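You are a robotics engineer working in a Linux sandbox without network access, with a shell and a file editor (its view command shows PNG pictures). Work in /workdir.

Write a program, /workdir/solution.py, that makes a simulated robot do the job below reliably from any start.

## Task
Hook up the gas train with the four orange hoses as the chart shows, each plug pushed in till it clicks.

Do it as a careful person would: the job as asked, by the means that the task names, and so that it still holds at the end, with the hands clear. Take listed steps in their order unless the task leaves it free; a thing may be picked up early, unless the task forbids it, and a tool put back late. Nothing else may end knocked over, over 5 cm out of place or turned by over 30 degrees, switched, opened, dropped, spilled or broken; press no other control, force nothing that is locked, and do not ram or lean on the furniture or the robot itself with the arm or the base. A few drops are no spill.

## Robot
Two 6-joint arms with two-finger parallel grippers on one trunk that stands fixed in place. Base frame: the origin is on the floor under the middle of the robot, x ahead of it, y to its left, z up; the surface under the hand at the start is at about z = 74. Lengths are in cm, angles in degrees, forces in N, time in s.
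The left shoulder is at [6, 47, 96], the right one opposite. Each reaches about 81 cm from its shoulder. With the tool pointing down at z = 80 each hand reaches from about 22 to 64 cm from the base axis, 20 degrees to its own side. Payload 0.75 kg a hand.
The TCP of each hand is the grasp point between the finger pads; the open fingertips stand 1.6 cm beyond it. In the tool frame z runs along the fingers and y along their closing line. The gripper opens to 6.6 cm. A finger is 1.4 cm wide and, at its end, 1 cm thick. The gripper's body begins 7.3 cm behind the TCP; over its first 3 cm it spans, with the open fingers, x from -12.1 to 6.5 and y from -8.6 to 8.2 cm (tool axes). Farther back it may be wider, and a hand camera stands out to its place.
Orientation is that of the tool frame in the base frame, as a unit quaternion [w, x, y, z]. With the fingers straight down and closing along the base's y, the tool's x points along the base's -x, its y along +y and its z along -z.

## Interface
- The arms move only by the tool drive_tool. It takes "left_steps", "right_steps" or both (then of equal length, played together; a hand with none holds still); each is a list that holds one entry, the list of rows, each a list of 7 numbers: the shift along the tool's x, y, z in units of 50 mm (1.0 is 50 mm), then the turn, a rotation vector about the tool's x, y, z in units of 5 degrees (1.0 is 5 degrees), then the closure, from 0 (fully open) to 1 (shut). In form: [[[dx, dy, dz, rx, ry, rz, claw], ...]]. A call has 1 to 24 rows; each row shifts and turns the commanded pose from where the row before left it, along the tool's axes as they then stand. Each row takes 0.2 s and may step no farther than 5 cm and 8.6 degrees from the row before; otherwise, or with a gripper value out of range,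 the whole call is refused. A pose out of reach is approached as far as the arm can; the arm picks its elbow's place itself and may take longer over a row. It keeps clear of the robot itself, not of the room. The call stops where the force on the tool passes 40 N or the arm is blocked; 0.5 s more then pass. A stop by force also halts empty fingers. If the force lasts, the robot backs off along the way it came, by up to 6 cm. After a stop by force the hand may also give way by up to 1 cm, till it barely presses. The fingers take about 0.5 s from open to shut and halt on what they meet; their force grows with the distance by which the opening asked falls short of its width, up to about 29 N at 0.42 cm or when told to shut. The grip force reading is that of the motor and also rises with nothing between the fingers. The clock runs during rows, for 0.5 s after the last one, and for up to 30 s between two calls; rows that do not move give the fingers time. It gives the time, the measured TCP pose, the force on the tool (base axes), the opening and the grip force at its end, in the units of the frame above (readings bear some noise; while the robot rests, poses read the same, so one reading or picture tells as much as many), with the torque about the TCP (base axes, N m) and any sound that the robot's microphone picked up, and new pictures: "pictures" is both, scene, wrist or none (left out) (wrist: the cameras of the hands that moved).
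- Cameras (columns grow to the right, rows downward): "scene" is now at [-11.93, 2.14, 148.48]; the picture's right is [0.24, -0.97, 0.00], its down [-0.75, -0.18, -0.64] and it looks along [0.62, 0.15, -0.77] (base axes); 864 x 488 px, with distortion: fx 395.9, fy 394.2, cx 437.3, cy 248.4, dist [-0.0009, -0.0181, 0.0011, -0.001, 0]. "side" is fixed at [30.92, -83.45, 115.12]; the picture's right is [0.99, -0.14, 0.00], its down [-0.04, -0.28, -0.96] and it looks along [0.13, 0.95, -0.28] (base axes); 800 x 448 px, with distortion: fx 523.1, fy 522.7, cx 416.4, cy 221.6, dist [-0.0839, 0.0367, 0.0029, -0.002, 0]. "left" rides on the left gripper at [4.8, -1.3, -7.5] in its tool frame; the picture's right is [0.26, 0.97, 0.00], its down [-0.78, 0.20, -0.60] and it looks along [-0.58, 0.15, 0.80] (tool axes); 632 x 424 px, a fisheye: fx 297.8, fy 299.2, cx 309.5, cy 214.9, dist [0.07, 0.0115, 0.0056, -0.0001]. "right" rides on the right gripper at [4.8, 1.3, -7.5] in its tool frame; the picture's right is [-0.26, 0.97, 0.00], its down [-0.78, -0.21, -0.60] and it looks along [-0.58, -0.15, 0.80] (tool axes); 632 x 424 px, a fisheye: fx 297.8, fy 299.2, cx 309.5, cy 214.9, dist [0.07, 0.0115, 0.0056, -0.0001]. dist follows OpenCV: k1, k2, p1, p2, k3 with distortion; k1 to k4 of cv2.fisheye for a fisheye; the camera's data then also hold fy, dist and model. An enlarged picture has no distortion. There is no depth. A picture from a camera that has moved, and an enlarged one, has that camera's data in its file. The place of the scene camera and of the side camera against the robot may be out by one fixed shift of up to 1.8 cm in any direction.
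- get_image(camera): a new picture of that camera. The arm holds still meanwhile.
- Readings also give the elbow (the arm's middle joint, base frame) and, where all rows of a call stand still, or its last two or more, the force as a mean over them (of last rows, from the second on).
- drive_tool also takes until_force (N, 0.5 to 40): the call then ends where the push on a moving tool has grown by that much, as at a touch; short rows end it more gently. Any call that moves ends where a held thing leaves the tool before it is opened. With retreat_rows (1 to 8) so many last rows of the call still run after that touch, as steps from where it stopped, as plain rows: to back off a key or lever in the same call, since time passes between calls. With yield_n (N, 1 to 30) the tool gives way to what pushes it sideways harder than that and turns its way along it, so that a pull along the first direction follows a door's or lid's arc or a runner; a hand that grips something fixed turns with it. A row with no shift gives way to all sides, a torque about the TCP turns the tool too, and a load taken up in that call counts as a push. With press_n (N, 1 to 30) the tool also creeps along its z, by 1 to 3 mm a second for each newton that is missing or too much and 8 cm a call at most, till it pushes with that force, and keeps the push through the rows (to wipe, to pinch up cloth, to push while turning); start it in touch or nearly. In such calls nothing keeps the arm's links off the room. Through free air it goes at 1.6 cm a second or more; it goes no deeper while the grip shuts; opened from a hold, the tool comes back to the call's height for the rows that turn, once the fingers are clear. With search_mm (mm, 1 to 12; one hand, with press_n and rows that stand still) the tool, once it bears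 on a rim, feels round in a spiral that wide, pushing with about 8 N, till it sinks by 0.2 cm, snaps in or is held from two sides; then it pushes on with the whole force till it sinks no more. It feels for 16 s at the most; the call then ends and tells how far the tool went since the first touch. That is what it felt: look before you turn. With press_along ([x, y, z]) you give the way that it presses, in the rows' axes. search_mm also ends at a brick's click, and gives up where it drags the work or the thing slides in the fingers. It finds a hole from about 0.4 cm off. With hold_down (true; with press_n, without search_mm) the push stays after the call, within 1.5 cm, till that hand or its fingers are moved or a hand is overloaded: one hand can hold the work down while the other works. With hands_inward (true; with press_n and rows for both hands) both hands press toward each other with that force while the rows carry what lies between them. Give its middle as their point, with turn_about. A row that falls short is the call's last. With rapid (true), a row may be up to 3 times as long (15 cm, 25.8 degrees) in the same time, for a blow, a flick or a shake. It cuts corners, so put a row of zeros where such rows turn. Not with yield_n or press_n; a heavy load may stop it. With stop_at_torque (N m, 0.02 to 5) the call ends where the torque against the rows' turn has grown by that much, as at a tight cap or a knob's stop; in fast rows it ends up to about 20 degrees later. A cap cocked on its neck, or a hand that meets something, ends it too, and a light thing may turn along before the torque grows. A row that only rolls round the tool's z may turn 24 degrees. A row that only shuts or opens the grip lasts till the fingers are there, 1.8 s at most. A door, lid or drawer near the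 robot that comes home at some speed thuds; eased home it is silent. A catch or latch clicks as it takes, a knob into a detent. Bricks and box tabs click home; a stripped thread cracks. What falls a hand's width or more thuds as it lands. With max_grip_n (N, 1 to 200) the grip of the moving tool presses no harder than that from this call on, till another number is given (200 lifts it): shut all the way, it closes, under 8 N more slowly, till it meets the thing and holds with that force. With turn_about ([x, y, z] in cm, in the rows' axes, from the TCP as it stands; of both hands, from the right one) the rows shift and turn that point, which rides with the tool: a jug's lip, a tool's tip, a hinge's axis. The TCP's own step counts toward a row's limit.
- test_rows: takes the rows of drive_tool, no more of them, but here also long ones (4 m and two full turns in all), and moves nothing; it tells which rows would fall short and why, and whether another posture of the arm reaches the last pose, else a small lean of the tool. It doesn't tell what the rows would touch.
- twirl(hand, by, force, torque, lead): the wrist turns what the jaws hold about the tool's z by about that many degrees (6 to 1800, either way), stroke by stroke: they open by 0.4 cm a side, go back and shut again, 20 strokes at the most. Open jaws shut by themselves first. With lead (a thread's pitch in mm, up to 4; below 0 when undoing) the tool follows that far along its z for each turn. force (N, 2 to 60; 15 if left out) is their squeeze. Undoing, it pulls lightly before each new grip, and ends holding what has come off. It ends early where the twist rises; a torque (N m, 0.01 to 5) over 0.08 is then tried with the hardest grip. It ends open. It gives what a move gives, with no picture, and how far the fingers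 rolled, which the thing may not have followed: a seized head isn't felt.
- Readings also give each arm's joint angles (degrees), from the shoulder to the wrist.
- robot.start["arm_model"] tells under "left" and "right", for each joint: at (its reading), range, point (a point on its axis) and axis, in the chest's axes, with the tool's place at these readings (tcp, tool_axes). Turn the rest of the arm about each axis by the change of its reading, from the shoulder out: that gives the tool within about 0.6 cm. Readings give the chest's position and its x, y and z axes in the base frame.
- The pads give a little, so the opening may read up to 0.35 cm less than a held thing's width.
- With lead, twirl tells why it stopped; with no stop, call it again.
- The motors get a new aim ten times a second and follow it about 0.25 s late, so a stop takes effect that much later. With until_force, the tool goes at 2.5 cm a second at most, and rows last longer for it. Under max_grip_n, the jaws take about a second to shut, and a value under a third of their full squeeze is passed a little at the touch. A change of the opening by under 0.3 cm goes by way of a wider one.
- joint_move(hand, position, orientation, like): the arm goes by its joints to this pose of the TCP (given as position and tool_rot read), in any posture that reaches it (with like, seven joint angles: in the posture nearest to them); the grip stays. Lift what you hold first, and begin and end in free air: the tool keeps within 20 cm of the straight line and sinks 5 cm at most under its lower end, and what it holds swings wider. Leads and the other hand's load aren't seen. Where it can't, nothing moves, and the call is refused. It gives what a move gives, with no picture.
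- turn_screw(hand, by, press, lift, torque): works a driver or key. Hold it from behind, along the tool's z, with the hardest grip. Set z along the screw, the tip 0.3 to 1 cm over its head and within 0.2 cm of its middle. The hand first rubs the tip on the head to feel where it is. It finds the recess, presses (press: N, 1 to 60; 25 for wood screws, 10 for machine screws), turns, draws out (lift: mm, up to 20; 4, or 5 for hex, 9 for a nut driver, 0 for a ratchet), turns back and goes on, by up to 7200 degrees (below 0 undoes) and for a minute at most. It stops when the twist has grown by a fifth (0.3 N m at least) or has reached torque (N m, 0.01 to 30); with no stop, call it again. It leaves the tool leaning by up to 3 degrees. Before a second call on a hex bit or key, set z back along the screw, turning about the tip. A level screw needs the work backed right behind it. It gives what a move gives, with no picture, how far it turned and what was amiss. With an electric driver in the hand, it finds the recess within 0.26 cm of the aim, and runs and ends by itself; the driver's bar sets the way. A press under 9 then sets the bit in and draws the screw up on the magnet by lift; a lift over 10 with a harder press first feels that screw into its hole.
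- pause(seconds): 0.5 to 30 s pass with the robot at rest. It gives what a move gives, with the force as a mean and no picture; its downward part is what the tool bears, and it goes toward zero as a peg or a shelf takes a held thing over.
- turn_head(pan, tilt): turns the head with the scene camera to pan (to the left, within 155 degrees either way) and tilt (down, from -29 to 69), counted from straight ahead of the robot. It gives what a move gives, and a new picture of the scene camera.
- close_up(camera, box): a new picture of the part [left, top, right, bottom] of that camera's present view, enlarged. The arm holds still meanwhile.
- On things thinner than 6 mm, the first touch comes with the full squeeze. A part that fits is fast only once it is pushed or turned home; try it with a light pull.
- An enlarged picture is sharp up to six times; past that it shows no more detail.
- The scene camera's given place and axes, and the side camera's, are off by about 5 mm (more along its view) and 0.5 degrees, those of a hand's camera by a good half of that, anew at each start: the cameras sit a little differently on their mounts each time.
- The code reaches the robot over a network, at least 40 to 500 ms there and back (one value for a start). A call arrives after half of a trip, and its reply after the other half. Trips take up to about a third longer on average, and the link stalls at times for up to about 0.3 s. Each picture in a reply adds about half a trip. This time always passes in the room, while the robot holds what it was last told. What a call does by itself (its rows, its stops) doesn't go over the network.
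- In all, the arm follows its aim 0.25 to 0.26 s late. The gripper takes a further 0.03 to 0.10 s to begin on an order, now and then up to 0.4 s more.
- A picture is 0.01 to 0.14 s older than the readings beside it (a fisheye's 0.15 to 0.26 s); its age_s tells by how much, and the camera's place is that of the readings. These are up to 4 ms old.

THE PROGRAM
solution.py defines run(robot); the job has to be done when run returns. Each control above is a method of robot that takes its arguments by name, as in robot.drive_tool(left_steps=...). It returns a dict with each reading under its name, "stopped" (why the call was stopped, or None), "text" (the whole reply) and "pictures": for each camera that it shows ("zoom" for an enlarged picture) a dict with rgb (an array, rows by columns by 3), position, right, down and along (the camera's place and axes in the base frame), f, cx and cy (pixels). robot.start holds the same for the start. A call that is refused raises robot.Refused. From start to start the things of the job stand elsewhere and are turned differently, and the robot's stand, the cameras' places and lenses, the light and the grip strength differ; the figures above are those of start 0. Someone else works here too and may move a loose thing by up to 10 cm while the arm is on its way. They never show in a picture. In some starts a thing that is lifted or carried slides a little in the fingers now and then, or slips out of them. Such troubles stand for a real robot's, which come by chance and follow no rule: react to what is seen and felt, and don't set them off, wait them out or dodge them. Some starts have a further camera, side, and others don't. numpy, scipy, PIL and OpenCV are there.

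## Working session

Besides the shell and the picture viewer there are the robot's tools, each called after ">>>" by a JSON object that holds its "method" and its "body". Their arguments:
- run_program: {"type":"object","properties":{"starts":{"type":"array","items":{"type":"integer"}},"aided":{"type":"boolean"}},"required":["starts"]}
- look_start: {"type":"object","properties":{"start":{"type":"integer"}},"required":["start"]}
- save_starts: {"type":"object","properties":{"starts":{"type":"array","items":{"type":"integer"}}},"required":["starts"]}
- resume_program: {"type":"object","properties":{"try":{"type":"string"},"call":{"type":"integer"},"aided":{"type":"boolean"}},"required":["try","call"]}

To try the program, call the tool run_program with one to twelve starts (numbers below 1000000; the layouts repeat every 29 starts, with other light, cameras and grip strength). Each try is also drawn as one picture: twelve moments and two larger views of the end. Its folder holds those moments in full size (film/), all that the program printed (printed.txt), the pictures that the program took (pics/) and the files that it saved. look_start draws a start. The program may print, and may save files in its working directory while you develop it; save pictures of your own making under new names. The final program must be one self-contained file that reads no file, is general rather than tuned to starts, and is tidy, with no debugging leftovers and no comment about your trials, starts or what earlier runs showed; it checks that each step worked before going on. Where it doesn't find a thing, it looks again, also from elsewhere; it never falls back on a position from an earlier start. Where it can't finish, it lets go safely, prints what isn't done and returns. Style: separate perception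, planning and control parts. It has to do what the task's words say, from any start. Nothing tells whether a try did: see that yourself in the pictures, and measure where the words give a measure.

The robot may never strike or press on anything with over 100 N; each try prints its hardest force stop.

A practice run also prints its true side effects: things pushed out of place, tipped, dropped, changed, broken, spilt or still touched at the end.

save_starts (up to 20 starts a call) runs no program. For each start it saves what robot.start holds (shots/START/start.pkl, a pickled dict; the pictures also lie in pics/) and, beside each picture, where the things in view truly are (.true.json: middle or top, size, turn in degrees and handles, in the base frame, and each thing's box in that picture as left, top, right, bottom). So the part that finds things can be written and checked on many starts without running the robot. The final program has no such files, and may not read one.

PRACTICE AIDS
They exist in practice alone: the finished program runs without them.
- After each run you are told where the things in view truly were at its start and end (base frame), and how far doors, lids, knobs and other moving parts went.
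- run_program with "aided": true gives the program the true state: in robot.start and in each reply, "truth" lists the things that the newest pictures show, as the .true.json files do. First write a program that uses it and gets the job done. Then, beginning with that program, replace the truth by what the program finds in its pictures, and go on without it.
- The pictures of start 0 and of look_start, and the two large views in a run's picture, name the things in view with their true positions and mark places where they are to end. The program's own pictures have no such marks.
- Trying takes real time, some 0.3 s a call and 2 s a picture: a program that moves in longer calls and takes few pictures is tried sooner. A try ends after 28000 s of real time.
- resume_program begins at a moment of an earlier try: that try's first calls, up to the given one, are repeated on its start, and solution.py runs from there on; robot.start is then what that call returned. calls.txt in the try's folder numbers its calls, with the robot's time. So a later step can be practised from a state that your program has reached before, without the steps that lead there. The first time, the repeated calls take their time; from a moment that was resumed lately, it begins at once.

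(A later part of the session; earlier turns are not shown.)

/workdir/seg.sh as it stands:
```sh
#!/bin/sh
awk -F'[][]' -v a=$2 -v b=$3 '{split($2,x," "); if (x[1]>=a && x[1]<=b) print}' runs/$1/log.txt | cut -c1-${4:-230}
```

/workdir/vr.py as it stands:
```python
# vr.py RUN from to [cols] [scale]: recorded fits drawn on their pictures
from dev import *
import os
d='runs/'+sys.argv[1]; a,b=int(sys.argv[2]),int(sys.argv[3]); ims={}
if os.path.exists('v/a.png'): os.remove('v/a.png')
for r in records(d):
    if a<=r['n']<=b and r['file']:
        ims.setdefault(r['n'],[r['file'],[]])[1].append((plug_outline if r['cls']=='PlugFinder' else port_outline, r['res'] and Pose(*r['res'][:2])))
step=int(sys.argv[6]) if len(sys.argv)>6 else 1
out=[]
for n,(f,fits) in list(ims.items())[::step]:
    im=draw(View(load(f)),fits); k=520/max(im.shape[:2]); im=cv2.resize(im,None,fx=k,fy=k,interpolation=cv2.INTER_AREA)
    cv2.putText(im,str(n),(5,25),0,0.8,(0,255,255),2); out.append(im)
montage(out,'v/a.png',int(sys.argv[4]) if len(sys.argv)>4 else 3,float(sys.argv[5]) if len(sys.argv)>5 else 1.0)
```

>>> {"method": "run_program", "body": {"starts": [333,331,334,336,342,343,344,345,346,347,348,349]}}

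```text
start 333: the program ran to its end; ended at 1087 s after 511 calls; force stops 0; side effects: none; picture: runs/046_start333/film.png
truly, at the start (base frame, cm): orange hose middle [43.5, -4.2, 74.4]; hose plug middle [43.0, 11.3, 74.7], turned -178.0 degrees; hose plug middle [44.0, -19.7, 74.7], turned -178.0 degrees; orange hose middle [40.4, 6.3, 74.4]; hose plug middle [42.3, 21.7, 74.7], turned 173.0 degrees; hose plug middle [38.6, -9.1, 74.7], turned 173.0 degrees; orange hose middle [36.7, -3.9, 74.4]; hose plug middle [37.8, 11.6, 74.7], turned 172.0 degrees; hose plug middle [37.5, -19.3, 74.7], turned -174.0 degrees; orange hose middle [33.4, -21.1, 74.4]; hose plug middle [29.5, -6.1, 74.7], turned -167.0 degrees; hose plug middle [37.4, -36.0, 74.7], turned -166.0 degrees; ampoule case middle [38.5, 37.0, 74.9], turned -10.0 degrees
truly, at the end (base frame, cm): orange hose middle [52.4, -24.9, 98.9]; hose plug middle [52.5, -21.0, 90.8], turned 18.0 degrees; hose plug middle [52.5, -30.0, 90.8], turned 83.0 degrees; orange hose middle [51.7, 1.3, 98.8]; hose plug middle [52.4, 7.0, 90.9], turned 110.0 degrees; hose plug middle [52.5, -5.0, 90.8], turned -47.0 degrees; orange hose middle [52.2, 9.6, 98.7]; hose plug middle [52.4, 16.0, 90.8], turned 39.0 degrees; hose plug middle [52.5, 3.0, 90.9], turned 87.0 degrees; orange hose middle [52.3, -12.6, 99.1]; hose plug middle [52.5, -8.9, 90.8], turned 67.0 degrees; hose plug middle [52.5, -17.0, 90.8], turned -21.0 degrees; ampoule case middle [38.5, 37.0, 74.9], turned -10.0 degrees; brown mailer right front ear middle [31.6, 53.7, 74.1], turned to -0.0 degrees (shut 90.0, open 0.0); brown mailer right inner wall middle [39.7, 46.4, 74.1], turned to 0.0 degrees (shut 90.0,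 open 0.0); brown mailer right wall top middle [39.7, 49.5, 74.1], turned to 0.0 degrees (shut 90.0, open 0.0)
truly, parts that move: brown mailer right front ear turns from 90 (shut) to 0 (open) degrees: -0 at the start, -0 to -0 on the way, -0 at the end; brown mailer right inner wall turns from 90 (shut) to 0 (open) degrees: 0 at the start, 0 to 0 on the way, 0 at the end; brown mailer right wall top turns from 90 (shut) to 0 (open) degrees: 0 at the start, 0 to 0 on the way, 0 at the end; brown mailer right outer wall turns from 90 (shut) to 0 (open) degrees: -0 at the start, -0 to -0 on the way, -0 at the end; brown mailer right back ear turns from 90 (shut) to 0 (open) degrees: 0 at the start, 0 to 0 on the way, 0 at the end
[78] The hanging plug was badly gripped.
[131] Setback: the plug has slid in the fingers
[317] The hanging plug was badly gripped.

start 331: the program ran to its end; ended at 867 s after 399 calls; force stops 0; side effects: none; picture: runs/046_start331/film.png
truly, at the start (base frame, cm): orange hose middle [32.9, 8.3, 74.4]; hose plug middle [31.2, 23.7, 74.7], turned -174.0 degrees; hose plug middle [34.6, -7.1, 74.7], turned -174.0 degrees; orange hose middle [30.0, -2.0, 74.4]; hose plug middle [31.6, 13.4, 74.7], turned 174.0 degrees; hose plug middle [28.4, -17.4, 74.7], turned 174.0 degrees; orange hose middle [23.9, 3.8, 74.4]; hose plug middle [24.0, 19.3, 74.7], turned 180.0 degrees; hose plug middle [23.8, -11.7, 74.7], turned 180.0 degrees; orange hose middle [20.4, -4.5, 74.4]; hose plug middle [22.4, 10.9, 74.7], turned 173.0 degrees; hose plug middle [18.5, -19.8, 74.7], turned 173.0 degrees
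truly, at the end (base frame, cm): orange hose middle [41.8, -8.5, 99.0]; hose plug middle [42.5, -4.0, 90.8], turned 39.0 degrees; hose plug middle [42.4, -12.0, 90.9], turned -71.0 degrees; orange hose middle [42.4, 14.8, 98.7]; hose plug middle [42.4, 21.0, 90.8], turned 86.0 degrees; hose plug middle [42.5, 8.0, 90.8], turned -12.0 degrees; orange hose middle [42.2, -19.7, 98.9]; hose plug middle [42.4, -16.0, 90.8], turned 15.0 degrees; hose plug middle [42.6, -25.0, 90.8], turned 102.0 degrees; orange hose middle [41.9, 5.8, 98.8]; hose plug middle [42.4, 12.0, 90.9], turned -15.0 degrees; hose plug middle [42.5, 0.0, 90.8], turned 73.0 degrees; ampoule case middle [28.5, 42.0, 74.9], turned -10.0 degrees; brown mailer right inner wall middle [29.8, 51.3, 74.1], turned to 0.0 degrees (shut 90.0, open 0.0); brown mailer right wall top middle [29.8, 54.5, 74.1], turned to 0.0 degrees (shut 90.0, open 0.0); brown mailer right outer wall middle [29.8, 57.7, 74.1], turned to -0.0 degrees (shut 90.0, open 0.0)
truly, parts that move: brown mailer right inner wall turns from 90 (shut) to 0 (open) degrees: 0 at the start, 0 to 0 on the way, 0 at the end; brown mailer right wall top turns from 90 (shut) to 0 (open) degrees: 0 at the start, 0 to 0 on the way, 0 at the end; brown mailer right outer wall turns from 90 (shut) to 0 (open) degrees: -0 at the start, -0 to -0 on the way, -0 at the end

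start 334: the program ran to its end; ended at 1137 s after 514 calls; force stops 0; side effects: gt hose0 a on the floor; picture: runs/046_start334/film.png
truly, at the start (base frame, cm): orange hose middle [45.4, 12.8, 74.4]; hose plug middle [45.3, 28.3, 74.7], turned -180.0 degrees; hose plug middle [45.6, -2.7, 74.7], turned -180.0 degrees; orange hose middle [40.6, 13.9, 74.4]; hose plug middle [41.2, 29.4, 74.7], turned 178.0 degrees; hose plug middle [40.0, -1.6, 74.7], turned 178.0 degrees; orange hose middle [37.8, -6.9, 74.4]; hose plug middle [39.4, 8.6, 74.7], turned 171.0 degrees; hose plug middle [38.1, -22.2, 74.7], turned -174.0 degrees; orange hose middle [33.1, 4.8, 74.4]; hose plug middle [35.3, 20.2, 74.7], turned 172.0 degrees; hose plug middle [31.3, -10.5, 74.7], turned 174.0 degrees; ampoule case middle [38.5, 47.0, 74.9], turned -10.0 degrees
truly, at the end (base frame, cm): orange hose middle [-5.2, -19.3, 4.5]; hose plug middle [-19.6, -23.3, 1.0], turned 75.0 degrees; hose plug middle [9.7, -15.3, 5.3], turned 106.0 degrees; orange hose middle [52.2, -15.4, 99.0]; hose plug middle [52.5, -11.0, 90.8], turned 70.0 degrees; hose plug middle [52.5, -20.0, 90.8], turned 6.0 degrees; orange hose middle [51.5, 10.6, 98.8]; hose plug middle [52.5, 17.0, 90.8], turned 14.0 degrees; hose plug middle [52.4, 5.0, 90.8], turned -110.0 degrees; orange hose middle [52.3, -3.9, 98.9]; hose plug middle [52.5, 1.0, 90.8], turned -119.0 degrees; hose plug middle [52.5, -7.0, 90.8], turned 2.0 degrees; ampoule case middle [38.5, 47.0, 74.9], turned -10.0 degrees; brown mailer right inner wall middle [39.8, 56.3, 74.1], turned to 0.0 degrees (shut 90.0, open 0.0); brown mailer right wall top middle [39.8, 59.5, 74.1], turned to 0.0 degrees (shut 90.0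, open 0.0); brown mailer right front ear middle [31.6, 63.6, 74.1], turned to -0.0 degrees (shut 90.0, open 0.0)
truly, parts that move: brown mailer right inner wall turns from 90 (shut) to 0 (open) degrees: 0 at the start, 0 to 0 on the way, 0 at the end; brown mailer right wall top turns from 90 (shut) to 0 (open) degrees: 0 at the start, 0 to 0 on the way, 0 at the end; brown mailer right front ear turns from 90 (shut) to 0 (open) degrees: -0 at the start, -0 to -0 on the way, -0 at the end; brown mailer right outer wall turns from 90 (shut) to 0 (open) degrees: -0 at the start, -0 to -0 on the way, -0 at the end
[30] The hanging plug was badly gripped.
[41] The hanging plug was badly gripped.
[230] The hanging plug was badly gripped.
[363] Setback: the plug could not be lined up with the white port of the dryer
[409] The hanging plug was missed.
[474] Setback: stopped in row 1 (right hand): the held thing left the tool; the commanded pose i
[492] Setback: no hose lies within reach
[502] Setback: no hose lies within reach
[512] Setback: no hose lies within reach
[514] Not done: the blue port of the gas in is not joined to the white port of the trap.

start 336: the program ran to its end; ended at 907 s after 423 calls; force stops 0; side effects: none; picture: runs/046_start336/film.png
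truly, at the start (base frame, cm): orange hose middle [38.9, 12.3, 74.4]; hose plug middle [39.7, 27.8, 74.7], turned 177.0 degrees; hose plug middle [38.2, -3.2, 74.7], turned 177.0 degrees; orange hose middle [35.8, 2.3, 74.4]; hose plug middle [35.0, 17.8, 74.7], turned -177.0 degrees; hose plug middle [36.8, -13.1, 74.7], turned -177.0 degrees; orange hose middle [27.6, 6.4, 74.7]; hose plug middle [28.1, 21.8, 74.8], turned -178.0 degrees; hose plug middle [25.5, -9.0, 74.8], turned 169.0 degrees; orange hose middle [28.2, -3.9, 74.4]; hose plug middle [24.2, 11.1, 74.7], turned -165.0 degrees; hose plug middle [31.7, -19.0, 74.7], turned -169.0 degrees; ampoule case middle [33.5, 47.0, 74.9], turned -10.0 degrees
truly, at the end (base frame, cm): orange hose middle [47.2, -15.6, 99.0]; hose plug middle [47.5, -20.0, 90.8], turned -178.0 degrees; hose plug middle [47.5, -11.0, 90.8], turned -113.0 degrees; orange hose middle [46.9, -2.8, 99.1]; hose plug middle [47.4, 1.0, 90.8], turned 78.0 degrees; hose plug middle [47.5, -7.1, 90.9], turned 9.0 degrees; orange hose middle [47.7, 11.9, 98.7]; hose plug middle [47.5, 17.0, 90.8], turned 2.0 degrees; hose plug middle [47.5, 5.0, 90.8], turned 136.0 degrees; orange hose middle [47.3, 19.0, 98.6]; hose plug middle [47.5, 26.0, 90.8], turned -114.0 degrees; hose plug middle [47.5, 13.0, 90.8], turned 25.0 degrees; ampoule case middle [33.5, 47.0, 74.9], turned -10.0 degrees; brown mailer right inner wall middle [34.8, 56.3, 74.1], turned to 0.0 degrees (shut 90.0, open 0.0); brown mailer right wall top middle [34.8, 59.5, 74.1], turned to 0.0 degrees (shut 90.0, open 0.0); pressure plate middle [45.0, -56.0, 75.1], turned -90.0 degrees
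truly, parts that move: brown mailer right inner wall turns from 90 (shut) to 0 (open) degrees: 0 at the start, 0 to 0 on the way, 0 at the end; brown mailer right wall top turns from 90 (shut) to 0 (open) degrees: 0 at the start, 0 to 0 on the way, 0 at the end; brown mailer right front ear turns from 90 (shut) to 0 (open) degrees: -0 at the start, -0 to -0 on the way, -0 at the end
[38] The hanging plug was missed.

start 342: the program ran to its end; ended at 1059 s after 486 calls; force stops 0; side effects: none; picture: runs/046_start342/film.png
truly, at the start (base frame, cm): orange hose middle [37.1, 18.2, 75.0]; hose plug middle [27.7, 30.5, 74.8], turned -141.0 degrees; hose plug middle [46.0, 5.5, 74.8], turned -147.0 degrees; orange hose middle [39.7, 20.9, 74.5]; hose plug middle [42.1, 36.2, 74.8], turned 171.0 degrees; hose plug middle [37.7, 5.6, 74.9], turned 173.0 degrees; orange hose middle [38.4, 9.1, 74.4]; hose plug middle [32.6, 23.4, 74.7], turned -158.0 degrees; hose plug middle [44.0, -5.4, 74.7], turned -160.0 degrees; orange hose middle [30.9, 18.0, 74.4]; hose plug middle [30.0, 33.5, 74.8], turned -177.0 degrees; hose plug middle [31.9, 2.5, 74.7], turned -176.0 degrees; ampoule case middle [38.5, 57.0, 74.9], turned -10.0 degrees
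truly, at the end (base frame, cm): orange hose middle [52.2, 20.8, 98.8]; hose plug middle [52.6, 27.0, 90.8], turned -1.0 degrees; hose plug middle [52.5, 15.0, 90.8], turned -90.0 degrees; orange hose middle [51.9, -5.5, 99.0]; hose plug middle [52.4, -1.0, 90.8], turned 95.0 degrees; hose plug middle [52.5, -10.0, 90.8], turned 8.0 degrees; orange hose middle [51.5, 28.9, 98.7]; hose plug middle [52.5, 36.0, 90.9], turned 41.0 degrees; hose plug middle [52.4, 23.0, 90.9], turned -95.0 degrees; orange hose middle [52.1, 7.2, 99.0]; hose plug middle [52.5, 3.0, 90.8], turned 140.0 degrees; hose plug middle [52.5, 11.0, 90.8], turned -101.0 degrees; ampoule case middle [38.5, 57.0, 74.9], turned -10.0 degrees; pressure plate middle [50.0, -46.0, 75.1], turned -90.0 degrees; brown mailer right inner wall middle [39.8, 66.3, 74.1], turned to 0.0 degrees (shut 90.0, open 0.0); brown mailer right wall top middle [39.8, 69.5, 74.1], turned to 0.0 degrees (shut 90.0, open 0.0)
truly, parts that move: brown mailer right inner wall turns from 90 (shut) to 0 (open) degrees: 0 at the start, 0 to 0 on the way, 0 at the end; brown mailer right wall top turns from 90 (shut) to 0 (open) degrees: 0 at the start, 0 to 0 on the way, 0 at the end; brown mailer right front ear turns from 90 (shut) to 0 (open) degrees: -0 at the start, -0 to -0 on the way, -0 at the end
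[134] The hanging plug was badly gripped.
[262] The hanging plug was badly gripped.

start 343: the program ran to its end; ended at 992 s after 467 calls; force stops 0; side effects: none; picture: runs/046_start343/film.png
truly, at the start (base frame, cm): orange hose middle [41.7, 1.3, 74.4]; hose plug middle [39.5, 16.6, 74.7], turned -172.0 degrees; hose plug middle [44.0, -14.1, 74.7], turned -171.0 degrees; orange hose middle [40.4, -8.5, 74.4]; hose plug middle [39.3, 6.9, 74.7], turned -176.0 degrees; hose plug middle [41.5, -24.0, 74.7], turned -176.0 degrees; orange hose middle [36.5, -9.4, 74.4]; hose plug middle [34.9, 6.0, 74.7], turned -174.0 degrees; hose plug middle [38.5, -24.8, 74.7], turned -171.0 degrees; orange hose middle [34.3, -21.2, 74.4]; hose plug middle [28.3, -6.9, 74.7], turned -157.0 degrees; hose plug middle [40.5, -35.4, 74.7], turned -156.0 degrees; ampoule case middle [38.5, 37.0, 74.9], turned -10.0 degrees
truly, at the end (base frame, cm): orange hose middle [52.3, 1.8, 98.7]; hose plug middle [52.4, 7.0, 90.9], turned -51.0 degrees; hose plug middle [52.5, -5.0, 90.8], turned 123.0 degrees; orange hose middle [52.1, -12.5, 99.0]; hose plug middle [52.5, -9.0, 90.8], turned 66.0 degrees; hose plug middle [52.5, -17.0, 90.8], turned -25.0 degrees; orange hose middle [52.9, 10.5, 98.6]; hose plug middle [52.5, 16.0, 90.8], turned -56.0 degrees; hose plug middle [52.5, 3.0, 90.8], turned 129.0 degrees; orange hose middle [52.1, -25.0, 99.0]; hose plug middle [52.5, -21.0, 90.8], turned 118.0 degrees; hose plug middle [52.6, -30.0, 90.9], turned -6.0 degrees; ampoule case middle [38.5, 37.0, 74.9], turned -10.0 degrees; brown mailer right front ear middle [31.6, 53.7, 74.1], turned to -0.0 degrees (shut 90.0, open 0.0); brown mailer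 right inner wall middle [39.7, 46.4, 74.1], turned to 0.0 degrees (shut 90.0, open 0.0); brown mailer right wall top middle [39.7, 49.5, 74.1], turned to 0.0 degrees (shut 90.0, open 0.0)
truly, parts that move: brown mailer right front ear turns from 90 (shut) to 0 (open) degrees: -0 at the start, -0 to -0 on the way, -0 at the end; brown mailer right inner wall turns from 90 (shut) to 0 (open) degrees: 0 at the start, 0 to 0 on the way, 0 at the end; brown mailer right wall top turns from 90 (shut) to 0 (open) degrees: 0 at the start, 0 to 0 on the way, 0 at the end; brown mailer right outer wall turns from 90 (shut) to 0 (open) degrees: -0 at the start, -0 to -0 on the way, -0 at the end; brown mailer right back ear turns from 90 (shut) to 0 (open) degrees: 0 at the start, 0 to 0 on the way, 0 at the end
[320] Setback: the fingers did not close well on one hose
[342] Setback: stopped in row 4 (left hand): the held thing left the tool; the commanded pose is

start 344: the program ran to its end; ended at 983 s after 452 calls; force stops 0; side effects: none; picture: runs/046_start344/film.png
truly, at the start (base frame, cm): orange hose middle [39.1, 18.4, 74.4]; hose plug middle [38.7, 33.9, 74.7], turned -178.0 degrees; hose plug middle [39.6, 2.9, 74.7], turned -178.0 degrees; orange hose middle [36.9, 12.1, 74.4]; hose plug middle [36.2, 27.6, 74.7], turned -177.0 degrees; hose plug middle [37.8, -3.4, 74.7], turned -177.0 degrees; orange hose middle [30.0, 15.1, 74.4]; hose plug middle [31.6, 30.5, 74.7], turned 174.0 degrees; hose plug middle [28.4, -0.3, 74.7], turned 174.0 degrees; orange hose middle [26.6, 4.2, 74.4]; hose plug middle [27.7, 19.7, 74.7], turned 176.0 degrees; hose plug middle [25.5, -11.2, 74.7], turned 176.0 degrees
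truly, at the end (base frame, cm): orange hose middle [47.5, 24.8, 98.6]; hose plug middle [47.5, 31.0, 90.9], turned -50.0 degrees; hose plug middle [47.5, 18.0, 90.8], turned 19.0 degrees; orange hose middle [47.3, 15.9, 98.7]; hose plug middle [47.5, 22.0, 90.8], turned -115.0 degrees; hose plug middle [47.5, 10.0, 90.8], turned -69.0 degrees; orange hose middle [47.3, 2.7, 98.9]; hose plug middle [47.5, 6.0, 90.8], turned 40.0 degrees; hose plug middle [47.6, -2.0, 90.8], turned 121.0 degrees; orange hose middle [47.0, -10.2, 99.0]; hose plug middle [47.5, -5.9, 90.8], turned 88.0 degrees; hose plug middle [47.5, -15.0, 90.8], turned 3.0 degrees; ampoule case middle [33.5, 52.0, 74.9], turned -10.0 degrees; pressure plate middle [45.0, -51.0, 75.1], turned -90.0 degrees; brown mailer right inner wall middle [34.8, 61.3, 74.1], turned to 0.0 degrees (shut 90.0, open 0.0); brown mailer right wall top middle [34.8, 64.5, 74.1], turned to 0.0 degrees (shut 90.0, open 0.0)
truly, parts that move: brown mailer right inner wall turns from 90 (shut) to 0 (open) degrees: 0 at the start, 0 to 0 on the way, 0 at the end; brown mailer right wall top turns from 90 (shut) to 0 (open) degrees: 0 at the start, 0 to 0 on the way, 0 at the end; brown mailer right outer wall turns from 90 (shut) to 0 (open) degrees: -0 at the start, -0 to -0 on the way, -0 at the end; brown mailer right front ear turns from 90 (shut) to 0 (open) degrees: -0 at the start, -0 to -0 on the way, -0 at the end
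[147] The hanging plug was missed.

start 345: the program ran to its end; ended at 949 s after 439 calls; force stops 0; side effects: none; picture: runs/046_start345/film.png
truly, at the start (base frame, cm): orange hose middle [43.7, 10.3, 74.4]; hose plug middle [44.2, 25.8, 74.7], turned 178.0 degrees; hose plug middle [43.2, -5.2, 74.7], turned 177.0 degrees; orange hose middle [43.2, 4.6, 74.8]; hose plug middle [40.1, 19.8, 74.8], turned -169.0 degrees; hose plug middle [46.2, -10.6, 74.8], turned -169.0 degrees; orange hose middle [38.3, -11.1, 74.4]; hose plug middle [35.4, 4.1, 74.7], turned -170.0 degrees; hose plug middle [41.8, -26.2, 74.7], turned -165.0 degrees; orange hose middle [32.8, -10.2, 74.4]; hose plug middle [29.5, 4.9, 74.7], turned -168.0 degrees; hose plug middle [36.1, -25.4, 74.7], turned -168.0 degrees
truly, at the end (base frame, cm): orange hose middle [52.0, 19.8, 98.7]; hose plug middle [52.5, 26.0, 90.9], turned -59.0 degrees; hose plug middle [52.5, 13.0, 90.8], turned 0.0 degrees; orange hose middle [52.4, -15.5, 99.1]; hose plug middle [52.5, -11.0, 90.8], turned 75.0 degrees; hose plug middle [52.5, -20.0, 90.9], turned -23.0 degrees; orange hose middle [52.3, 10.7, 98.9]; hose plug middle [52.5, 17.0, 90.8], turned 58.0 degrees; hose plug middle [52.4, 5.0, 90.8], turned -134.0 degrees; orange hose middle [52.0, -3.3, 98.9]; hose plug middle [52.5, 1.0, 90.8], turned -98.0 degrees; hose plug middle [52.4, -7.0, 90.9], turned -53.0 degrees; ampoule case middle [38.5, 47.0, 74.9], turned -10.0 degrees; brown mailer right inner wall middle [39.8, 56.3, 74.1], turned to 0.0 degrees (shut 90.0, open 0.0); brown mailer right wall top middle [39.8, 59.5, 74.1], turned to 0.0 degrees (shut 90.0, open 0.0); brown mailer right front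 ear middle [31.6, 63.6, 74.1], turned to -0.0 degrees (shut 90.0, open 0.0)
truly, parts that move: brown mailer right inner wall turns from 90 (shut) to 0 (open) degrees: 0 at the start, 0 to 0 on the way, 0 at the end; brown mailer right wall top turns from 90 (shut) to 0 (open) degrees: 0 at the start, 0 to 0 on the way, 0 at the end; brown mailer right front ear turns from 90 (shut) to 0 (open) degrees: -0 at the start, -0 to -0 on the way, -0 at the end
[171] The hanging plug was missed.

start 346: the program ran to its end; ended at 932 s after 430 calls; force stops 0; side effects: none; picture: runs/046_start346/film.png
truly, at the start (base frame, cm): orange hose middle [44.2, 22.0, 74.4]; hose plug middle [41.7, 37.3, 74.7], turned -170.0 degrees; hose plug middle [46.4, 6.6, 74.7], turned -172.0 degrees; orange hose middle [40.3, 10.0, 74.8]; hose plug middle [35.3, 24.7, 74.8], turned -150.0 degrees; hose plug middle [43.6, -5.1, 74.7], turned -169.0 degrees; orange hose middle [36.5, 13.4, 74.4]; hose plug middle [36.5, 28.9, 74.7], turned 180.0 degrees; hose plug middle [36.6, -2.1, 74.7], turned -180.0 degrees; orange hose middle [29.5, -0.3, 74.4]; hose plug middle [30.1, 15.2, 74.7], turned 178.0 degrees; hose plug middle [29.0, -15.8, 74.7], turned 178.0 degrees
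truly, at the end (base frame, cm): orange hose middle [52.1, -4.8, 98.9]; hose plug middle [52.4, -1.0, 90.8], turned 14.0 degrees; hose plug middle [52.6, -10.1, 90.8], turned 126.0 degrees; orange hose middle [52.5, 21.8, 98.8]; hose plug middle [52.6, 27.0, 90.8], turned 64.0 degrees; hose plug middle [52.5, 15.0, 90.8], turned -131.0 degrees; orange hose middle [51.9, 29.2, 98.7]; hose plug middle [52.5, 36.0, 90.9], turned 5.0 degrees; hose plug middle [52.5, 23.0, 90.8], turned -77.0 degrees; orange hose middle [51.8, 7.3, 99.1]; hose plug middle [52.4, 11.0, 90.8], turned 82.0 degrees; hose plug middle [52.5, 2.9, 90.9], turned -2.0 degrees; ampoule case middle [38.5, 57.0, 74.9], turned -10.0 degrees; pressure plate middle [50.0, -46.0, 75.1], turned -90.0 degrees; brown mailer right inner wall middle [39.8, 66.3, 74.1], turned to 0.0 degrees (shut 90.0, open 0.0); brown mailer right wall top middle [39.8, 69.5, 74.1], turned to 0.0 degrees (shut 90.0, open 0.0)
truly, parts that move: brown mailer right inner wall turns from 90 (shut) to 0 (open) degrees: 0 at the start, 0 to 0 on the way, 0 at the end; brown mailer right wall top turns from 90 (shut) to 0 (open) degrees: 0 at the start, 0 to 0 on the way, 0 at the end; brown mailer right front ear turns from 90 (shut) to 0 (open) degrees: -0 at the start, -0 to -0 on the way, -0 at the end
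[124] The hanging plug was badly gripped.

start 347: the program ran to its end; ended at 1004 s after 446 calls; force stops 0; side effects: none; picture: runs/046_start347/film.png
truly, at the start (base frame, cm): orange hose middle [42.3, 12.6, 74.4]; hose plug middle [39.8, 27.9, 74.7], turned -171.0 degrees; hose plug middle [44.7, -2.7, 74.7], turned -171.0 degrees; orange hose middle [42.5, -4.5, 74.4]; hose plug middle [40.2, 10.9, 74.7], turned -171.0 degrees; hose plug middle [44.8, -19.8, 74.7], turned -172.0 degrees; orange hose middle [35.3, -3.2, 74.4]; hose plug middle [35.0, 12.3, 74.7], turned -179.0 degrees; hose plug middle [35.6, -18.7, 74.7], turned -179.0 degrees; orange hose middle [30.4, 3.7, 74.4]; hose plug middle [28.9, 19.2, 74.7], turned -174.0 degrees; hose plug middle [32.0, -11.7, 74.7], turned -174.0 degrees; ampoule case middle [38.5, 47.0, 74.9], turned -10.0 degrees
truly, at the end (base frame, cm): orange hose middle [52.3, -15.0, 98.9]; hose plug middle [52.5, -11.0, 90.8], turned 20.0 degrees; hose plug middle [52.6, -20.0, 90.8], turned 117.0 degrees; orange hose middle [52.2, 18.9, 98.6]; hose plug middle [52.5, 26.0, 90.8], turned -109.0 degrees; hose plug middle [52.5, 13.0, 90.8], turned 10.0 degrees; orange hose middle [52.0, -2.3, 98.9]; hose plug middle [52.4, 1.0, 90.8], turned 13.0 degrees; hose plug middle [52.6, -7.0, 90.8], turned 126.0 degrees; orange hose middle [52.1, 11.1, 98.9]; hose plug middle [52.4, 17.0, 90.8], turned 92.0 degrees; hose plug middle [52.5, 5.0, 90.9], turned -17.0 degrees; ampoule case middle [38.5, 47.0, 74.9], turned -10.0 degrees; brown mailer right inner wall middle [39.7, 56.4, 74.1], turned to 0.0 degrees (shut 90.0, open 0.0); brown mailer right wall top middle [39.7, 59.5, 74.1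], turned to 0.0 degrees (shut 90.0, open 0.0); brown mailer right front ear middle [31.6, 63.7, 74.1], turned to -0.0 degrees (shut 90.0, open 0.0)
truly, parts that move: brown mailer right inner wall turns from 90 (shut) to 0 (open) degrees: 0 at the start, 0 to 0 on the way, 0 at the end; brown mailer right wall top turns from 90 (shut) to 0 (open) degrees: 0 at the start, 0 to 0 on the way, 0 at the end; brown mailer right front ear turns from 90 (shut) to 0 (open) degrees: -0 at the start, -0 to -0 on the way, -0 at the end
[138] The hanging plug was missed.

start 348: the program ran to its end; ended at 992 s after 442 calls; force stops 0; side effects: none; picture: runs/046_start348/film.png
truly, at the start (base frame, cm): orange hose middle [45.3, 0.4, 74.4]; hose plug middle [45.4, 15.9, 74.7], turned 180.0 degrees; hose plug middle [45.3, -15.1, 74.7], turned 180.0 degrees; orange hose middle [42.2, -7.0, 74.4]; hose plug middle [39.5, 8.3, 74.7], turned -170.0 degrees; hose plug middle [44.9, -22.2, 74.7], turned -170.0 degrees; orange hose middle [29.7, 0.0, 74.4]; hose plug middle [26.2, 15.1, 74.7], turned -170.0 degrees; hose plug middle [34.7, -14.5, 74.7], turned -157.0 degrees; orange hose middle [32.3, -9.2, 74.8]; hose plug middle [38.8, 4.8, 75.3], turned 158.0 degrees; hose plug middle [26.6, -23.7, 74.9], turned 159.0 degrees; ampoule case middle [38.5, 42.0, 74.9], turned -10.0 degrees
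truly, at the end (base frame, cm): orange hose middle [52.2, -19.7, 98.9]; hose plug middle [52.5, -16.0, 90.8], turned 3.0 degrees; hose plug middle [52.6, -25.0, 90.8], turned 115.0 degrees; orange hose middle [52.1, -7.6, 99.0]; hose plug middle [52.5, -3.9, 90.8], turned 70.0 degrees; hose plug middle [52.5, -12.0, 90.8], turned -8.0 degrees; orange hose middle [51.8, 14.1, 98.7]; hose plug middle [52.5, 21.0, 90.8], turned -2.0 degrees; hose plug middle [52.5, 8.0, 90.8], turned -97.0 degrees; orange hose middle [52.2, 6.3, 98.8]; hose plug middle [52.5, 12.0, 90.8], turned 62.0 degrees; hose plug middle [52.5, 0.0, 90.8], turned 0.0 degrees; ampoule case middle [38.5, 42.0, 74.9], turned -10.0 degrees; brown mailer right inner wall middle [39.7, 51.4, 74.1], turned to 0.0 degrees (shut 90.0, open 0.0); brown mailer right front ear middle [31.6, 58.7, 74.1], turned to -0.0 degrees (shut 90.0, open 0.0); brown mailer right wall top middle [39.7, 54.5, 74.1], turned to 0.0 degrees (shut 90.0, open 0.0)
truly, parts that move: brown mailer right inner wall turns from 90 (shut) to 0 (open) degrees: 0 at the start, 0 to 0 on the way, 0 at the end; brown mailer right front ear turns from 90 (shut) to 0 (open) degrees: -0 at the start, -0 to -0 on the way, -0 at the end; brown mailer right wall top turns from 90 (shut) to 0 (open) degrees: 0 at the start, 0 to 0 on the way, 0 at the end; brown mailer right outer wall turns from 90 (shut) to 0 (open) degrees: -0 at the start, -0 to -0 on the way, -0 at the end
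[187] The hanging plug was badly gripped.
[198] The hanging plug was badly gripped.
[341] Setback: the hand met something

start 349: the program ran to its end; ended at 1138 s after 523 calls; force stops 0; side effects: none; picture: runs/046_start349/film.png
truly, at the start (base frame, cm): orange hose middle [43.3, 5.5, 74.4]; hose plug middle [43.1, 20.9, 74.7], turned -178.0 degrees; hose plug middle [42.9, -10.0, 74.7], turned 178.0 degrees; orange hose middle [36.3, 6.2, 74.9]; hose plug middle [36.9, 21.6, 74.7], turned -1.0 degrees; hose plug middle [34.1, -9.1, 74.7], turned -10.0 degrees; orange hose middle [38.9, -7.3, 74.8]; hose plug middle [34.6, 7.6, 74.8], turned 21.0 degrees; hose plug middle [42.9, -22.3, 74.8], turned 16.0 degrees; orange hose middle [36.7, -7.4, 74.8]; hose plug middle [42.4, 6.8, 74.8], turned -14.0 degrees; hose plug middle [27.8, -19.9, 74.7], turned -40.0 degrees
truly, at the end (base frame, cm): orange hose middle [51.9, 19.2, 98.7]; hose plug middle [52.5, 26.0, 90.9], turned 2.0 degrees; hose plug middle [52.5, 13.0, 90.8], turned -91.0 degrees; orange hose middle [52.1, -15.4, 99.0]; hose plug middle [52.5, -11.0, 90.8], turned 66.0 degrees; hose plug middle [52.5, -20.0, 90.8], turned 7.0 degrees; orange hose middle [52.0, -3.6, 99.0]; hose plug middle [52.6, 1.0, 90.8], turned 1.0 degrees; hose plug middle [52.5, -7.0, 90.8], turned -89.0 degrees; orange hose middle [52.5, 10.4, 98.7]; hose plug middle [52.5, 17.0, 90.8], turned -119.0 degrees; hose plug middle [52.4, 5.0, 90.8], turned 55.0 degrees; ampoule case middle [38.5, 47.0, 74.9], turned -10.0 degrees; brown mailer right inner wall middle [39.8, 56.3, 74.1], turned to 0.0 degrees (shut 90.0, open 0.0); brown mailer right wall top middle [39.8, 59.5, 74.1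], turned to 0.0 degrees (shut 90.0, open 0.0); brown mailer right front ear middle [31.6, 63.6, 74.1], turned to -0.0 degrees (shut 90.0, open 0.0)
truly, parts that move: brown mailer right inner wall turns from 90 (shut) to 0 (open) degrees: 0 at the start, 0 to 0 on the way, 0 at the end; brown mailer right wall top turns from 90 (shut) to 0 (open) degrees: 0 at the start, 0 to 0 on the way, 0 at the end; brown mailer right front ear turns from 90 (shut) to 0 (open) degrees: -0 at the start, -0 to -0 on the way, -0 at the end
[146] Setback: the hose is no longer where it lay
```

```bash
cd /workdir && cp -r src src_046 && ./seg.sh 046_start334 455 482 260
```

```text
[455  1012s]     r [44.9  -0.26 77.18] F[-6 -8  2] w1.89 q[ 56  53  65 -25  46 -32] 
[456  1012s] snap_to_hose [-0.02 -0.    0.  ]
[456  1012s] == touch_bench []
[457  1014s]     r [45.05 -0.19 76.81] F[-5 -8  2] w1.89 q[ 56  54  64 -25  45 -32] 
[458  1015s]     r [45.29 -0.15 76.41] F[-6 -8  3] w1.89 q[ 56  55  63 -25  45 -32] 
[459  1016s]     r [45.47 -0.13 76.14] F[ -8 -11   6] w1.91 q[ 56  55  63 -25  45 -32] 
[460  1017s]     r [45.55 -0.04 76.13] F[-12 -15  12] w1.9 q[ 56  56  62 -25  45 -32] 
[461  1018s]     r [45.57 -0.01 76.13] F[ -9 -11   7] w1.91 q[ 56  56  62 -25  45 -32] 
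[462  1019s]     r [45.59 -0.   76.13] F[-10 -12   9] w1.91 q[ 56  56  62 -25  45 -32] 
[463  1020s]     r [45.7   0.09 75.83] F[-3 -4  3] w0.54 q[ 55  56  62 -25  44 -32] 
[464  1022s]     r [44.28 -0.91 78.43] F[ 6  8 -5] w0.54 q[ 56  50  68 -25  46 -32] 
[464  1022s] == hand_over []
[465  1028s]     r [ 31.6   -7.46 105.99] F[4 6 3] w0.54 q[ 56   5  88   3  62 -10] 
[466  1029s]     r [ 30.51  -8.91 108.2 ] F[5 6 0] w0.54 q[56  0 90  2 62 -4] 
[466  1029s] == catch_plug [5]
[466  1029s] == spot_hanging_plug [5]
[467  1034s]     l [25.44  1.72 94.19] F[-1  6  1] w6.56 q[ 88  35  85 -66  84 111] 
[468  1036s]     l [27.02  0.55 93.09] F[-1  7  0] w6.56 q[ 86  38  82 -66  82 111] 
[469  1036s] PlugFinder find [44.82  2.94 91.07] [ 0.2   0.05 -0.98] s0.35 d[ 7.51 -0.56  2.07] 
[469  1036s] PlugFinder refine [51.52  3.78 91.25] [ 0.   -0.02 -1.  ] s0.58 d[ 0.21 -0.2   0.31] 
[469  1036s] PlugFinder refine [51.53  3.79 91.25] [ 0.   -0.02 -1.  ] s0.58 d[ 0.22 -0.2   0.31] 
[469  1036s] PlugFinder refine [51.6   3.8  91.25] [ 0.   -0.01 -1.  ] s0.59 d[ 0.29 -0.18  0.31] 
[470  1041s]     l [26.3   3.74 93.36] F[ 0 -6 -2] w6.56 q[ 87  33  91 -67  82 114] 
[471  1041s] PlugFinder find [48.4   3.64 91.07] [ 0.38 -0.02 -0.92] s0.39 d[11.09  0.14  2.07] 
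[472  1046s]     l [26.64 -3.11 93.11] F[0 9 0] w6.56 q[ 87  45  69 -66  86 105] 
[473  1046s] PlugFinder find None 
[474  1050s]     l [26.64 -3.15 93.12] F[0 0 0] w6.56 q[ 87  45  69 -66  86 105] ['heard: thud, thud, thud', 'stopped in row 1 (right hand): the held thing left the tool; the commanded pose is now the measured one']
[474  1050s] Setback: stopped in row 1 (right hand): the held thing left the tool; the commanded pose is now the measured one
[474  1050s] == recover [1]
[475  1051s]     l [26.64 -3.15 93.12] F[0 0 0] w6.56 q[ 87  45  69 -66  86 105] 
[476  1052s]     l [20.38 -3.85 95.47] F[ 1  3 -2] w6.56 q[ 94  45  64 -64  94 104] 
[477  1058s]     l [ 28.06  42.91 103.82] F[ 3 -1  2] w6.56 q[  9 -25 119   1  86   9] 
[478  1059s]     l [ 28.    43.05 103.79] F[1 1 1] w6.56 q[ 10 -25 119   0  87  10] 
[479  1060s]     r [ 30.28  -9.09 108.18] F[-1 -3 -2] w2.71 q[57  0 91  2 62 -4] 
[480  1061s]     r [ 28.51 -11.82 113.53] F[-2 -1 -3] w2.71 q[56 -5 86  2 73 -4] 
[481  1066s]     r [ 28.44 -42.74 103.67] F[4 1 3] w2.71 q[ 11 -24 118   0  87  10] 
[482  1066s]     r [ 28.07 -42.91 103.68] F[3 1 2] w2.71 q[ 11 -25 119   0  87  10] 
```

View /workdir/runs/046_start334/film.png

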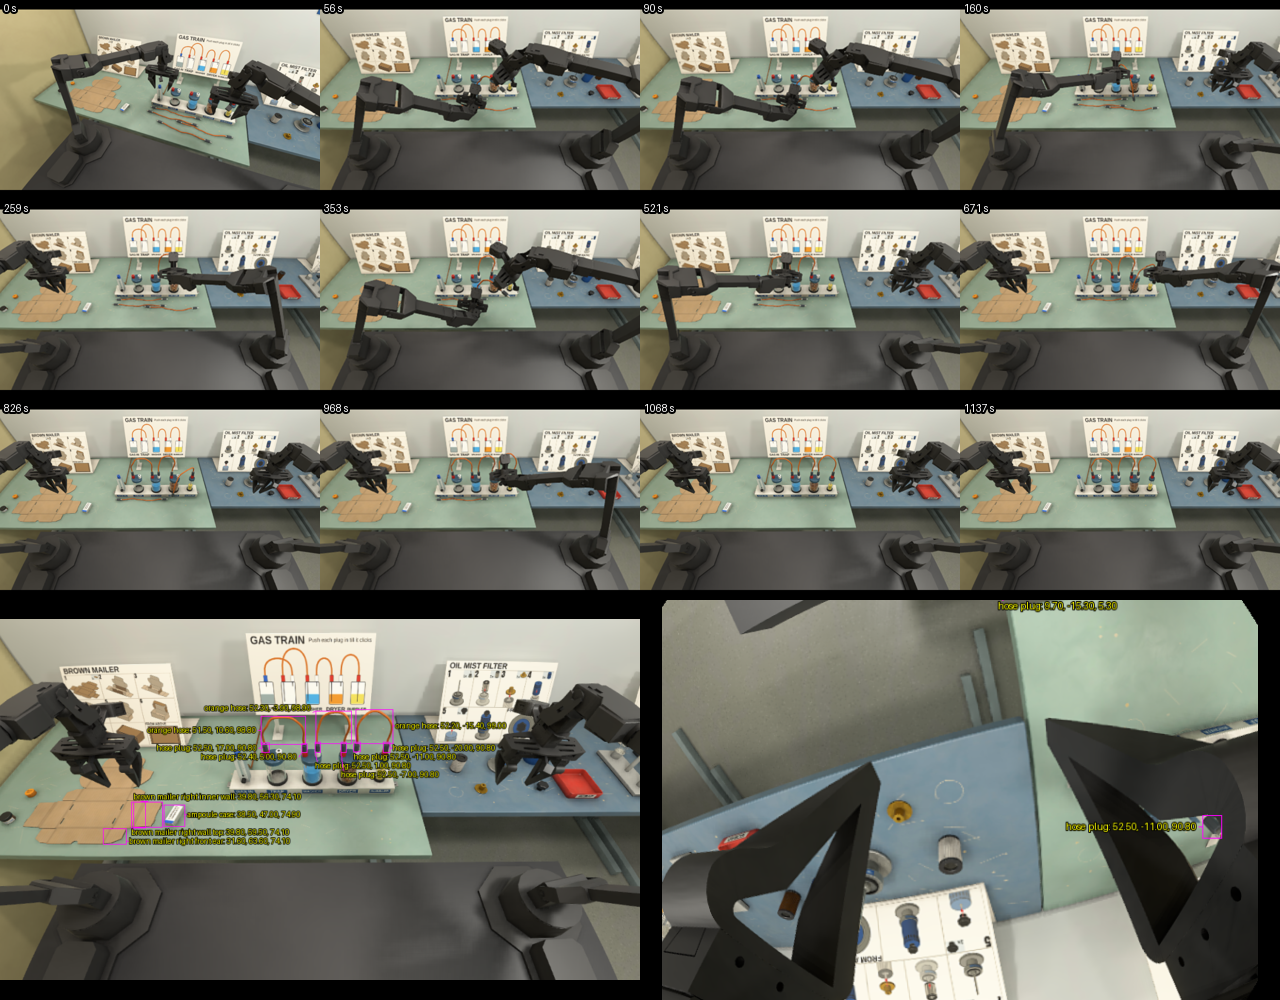

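```bash
cd /workdir && python3 vr.py 046_start334 467 474 3 1.0; sed -n 464,476p runs/046_start334/calls.txt | cut -c1-250; ./seg.sh 046_start334 444 455 220
```

```text
464 1022.1 s drive_tool
465 1027.6 s drive_tool
466 1029.2 s drive_tool
467 1034.4 s drive_tool
468 1035.8 s drive_tool
469 1035.9 s close_up
470 1041.0 s drive_tool
471 1041.0 s close_up
472 1045.9 s drive_tool
473 1046.0 s close_up
474 1049.6 s drive_tool
475 1050.8 s drive_tool
476 1052.2 s drive_tool
[444   993s]     r [ 28.18 -42.84 103.53] F[2 1 0] w2.68 q[ 11 -24 119  -1  87  11] 
[445   994s]     r [ 28.07 -42.92 103.67] F[4 1 3] w2.68 q[ 10 -25 119   0  87  10] 
[447   995s] OPEN [0, 2]
[447   995s] == begin_link []
[447   995s] find_hoses [([[44.0, 29.1], [44.4, -1.5]], 0.08), ([[47.5, 19.1]], 0.61), ([[46.9, 24.4]], 1.0)]
[447   995s] PLAN (0, 2) left heading 5 arch -120.0 pinch [44.14  2.43 74.37] long 25.5 hd 103 tip 0 lean -26 open 1.9 cpu 2.2
[447   995s] == pinch_hose []
[448  1005s]     r [36.79 -4.17 89.62] F[-4 -7 -1] w1.89 q[ 61  28  85 -24  53 -29] 
[449  1007s]     r [37.31 -3.64 87.46] F[-3 -5  1] w1.89 q[ 61  31  84 -24  51 -29] 
[450  1007s] MATCH (np.float64(0.0), array([ 2.01, -2.39,  0.  ]), 0)
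[451  1009s]     r [41.88 -0.87 82.92] F[-5 -7  0] w1.89 q[ 58  43  72 -24  48 -31] 
[452  1009s] snap_to_hose [ 0.11  0.02 -0.  ]
[453  1011s]     r [44.09 -0.43 78.81] F[-6 -9  2] w1.89 q[ 56  50  67 -25  46 -31] 
[454  1011s] snap_to_hose [-0.03 -0.01  0.  ]
[455  1012s]     r [44.9  -0.26 77.18] F[-6 -8  2] w1.89 q[ 56  53  65 -25  46 -32] 
```

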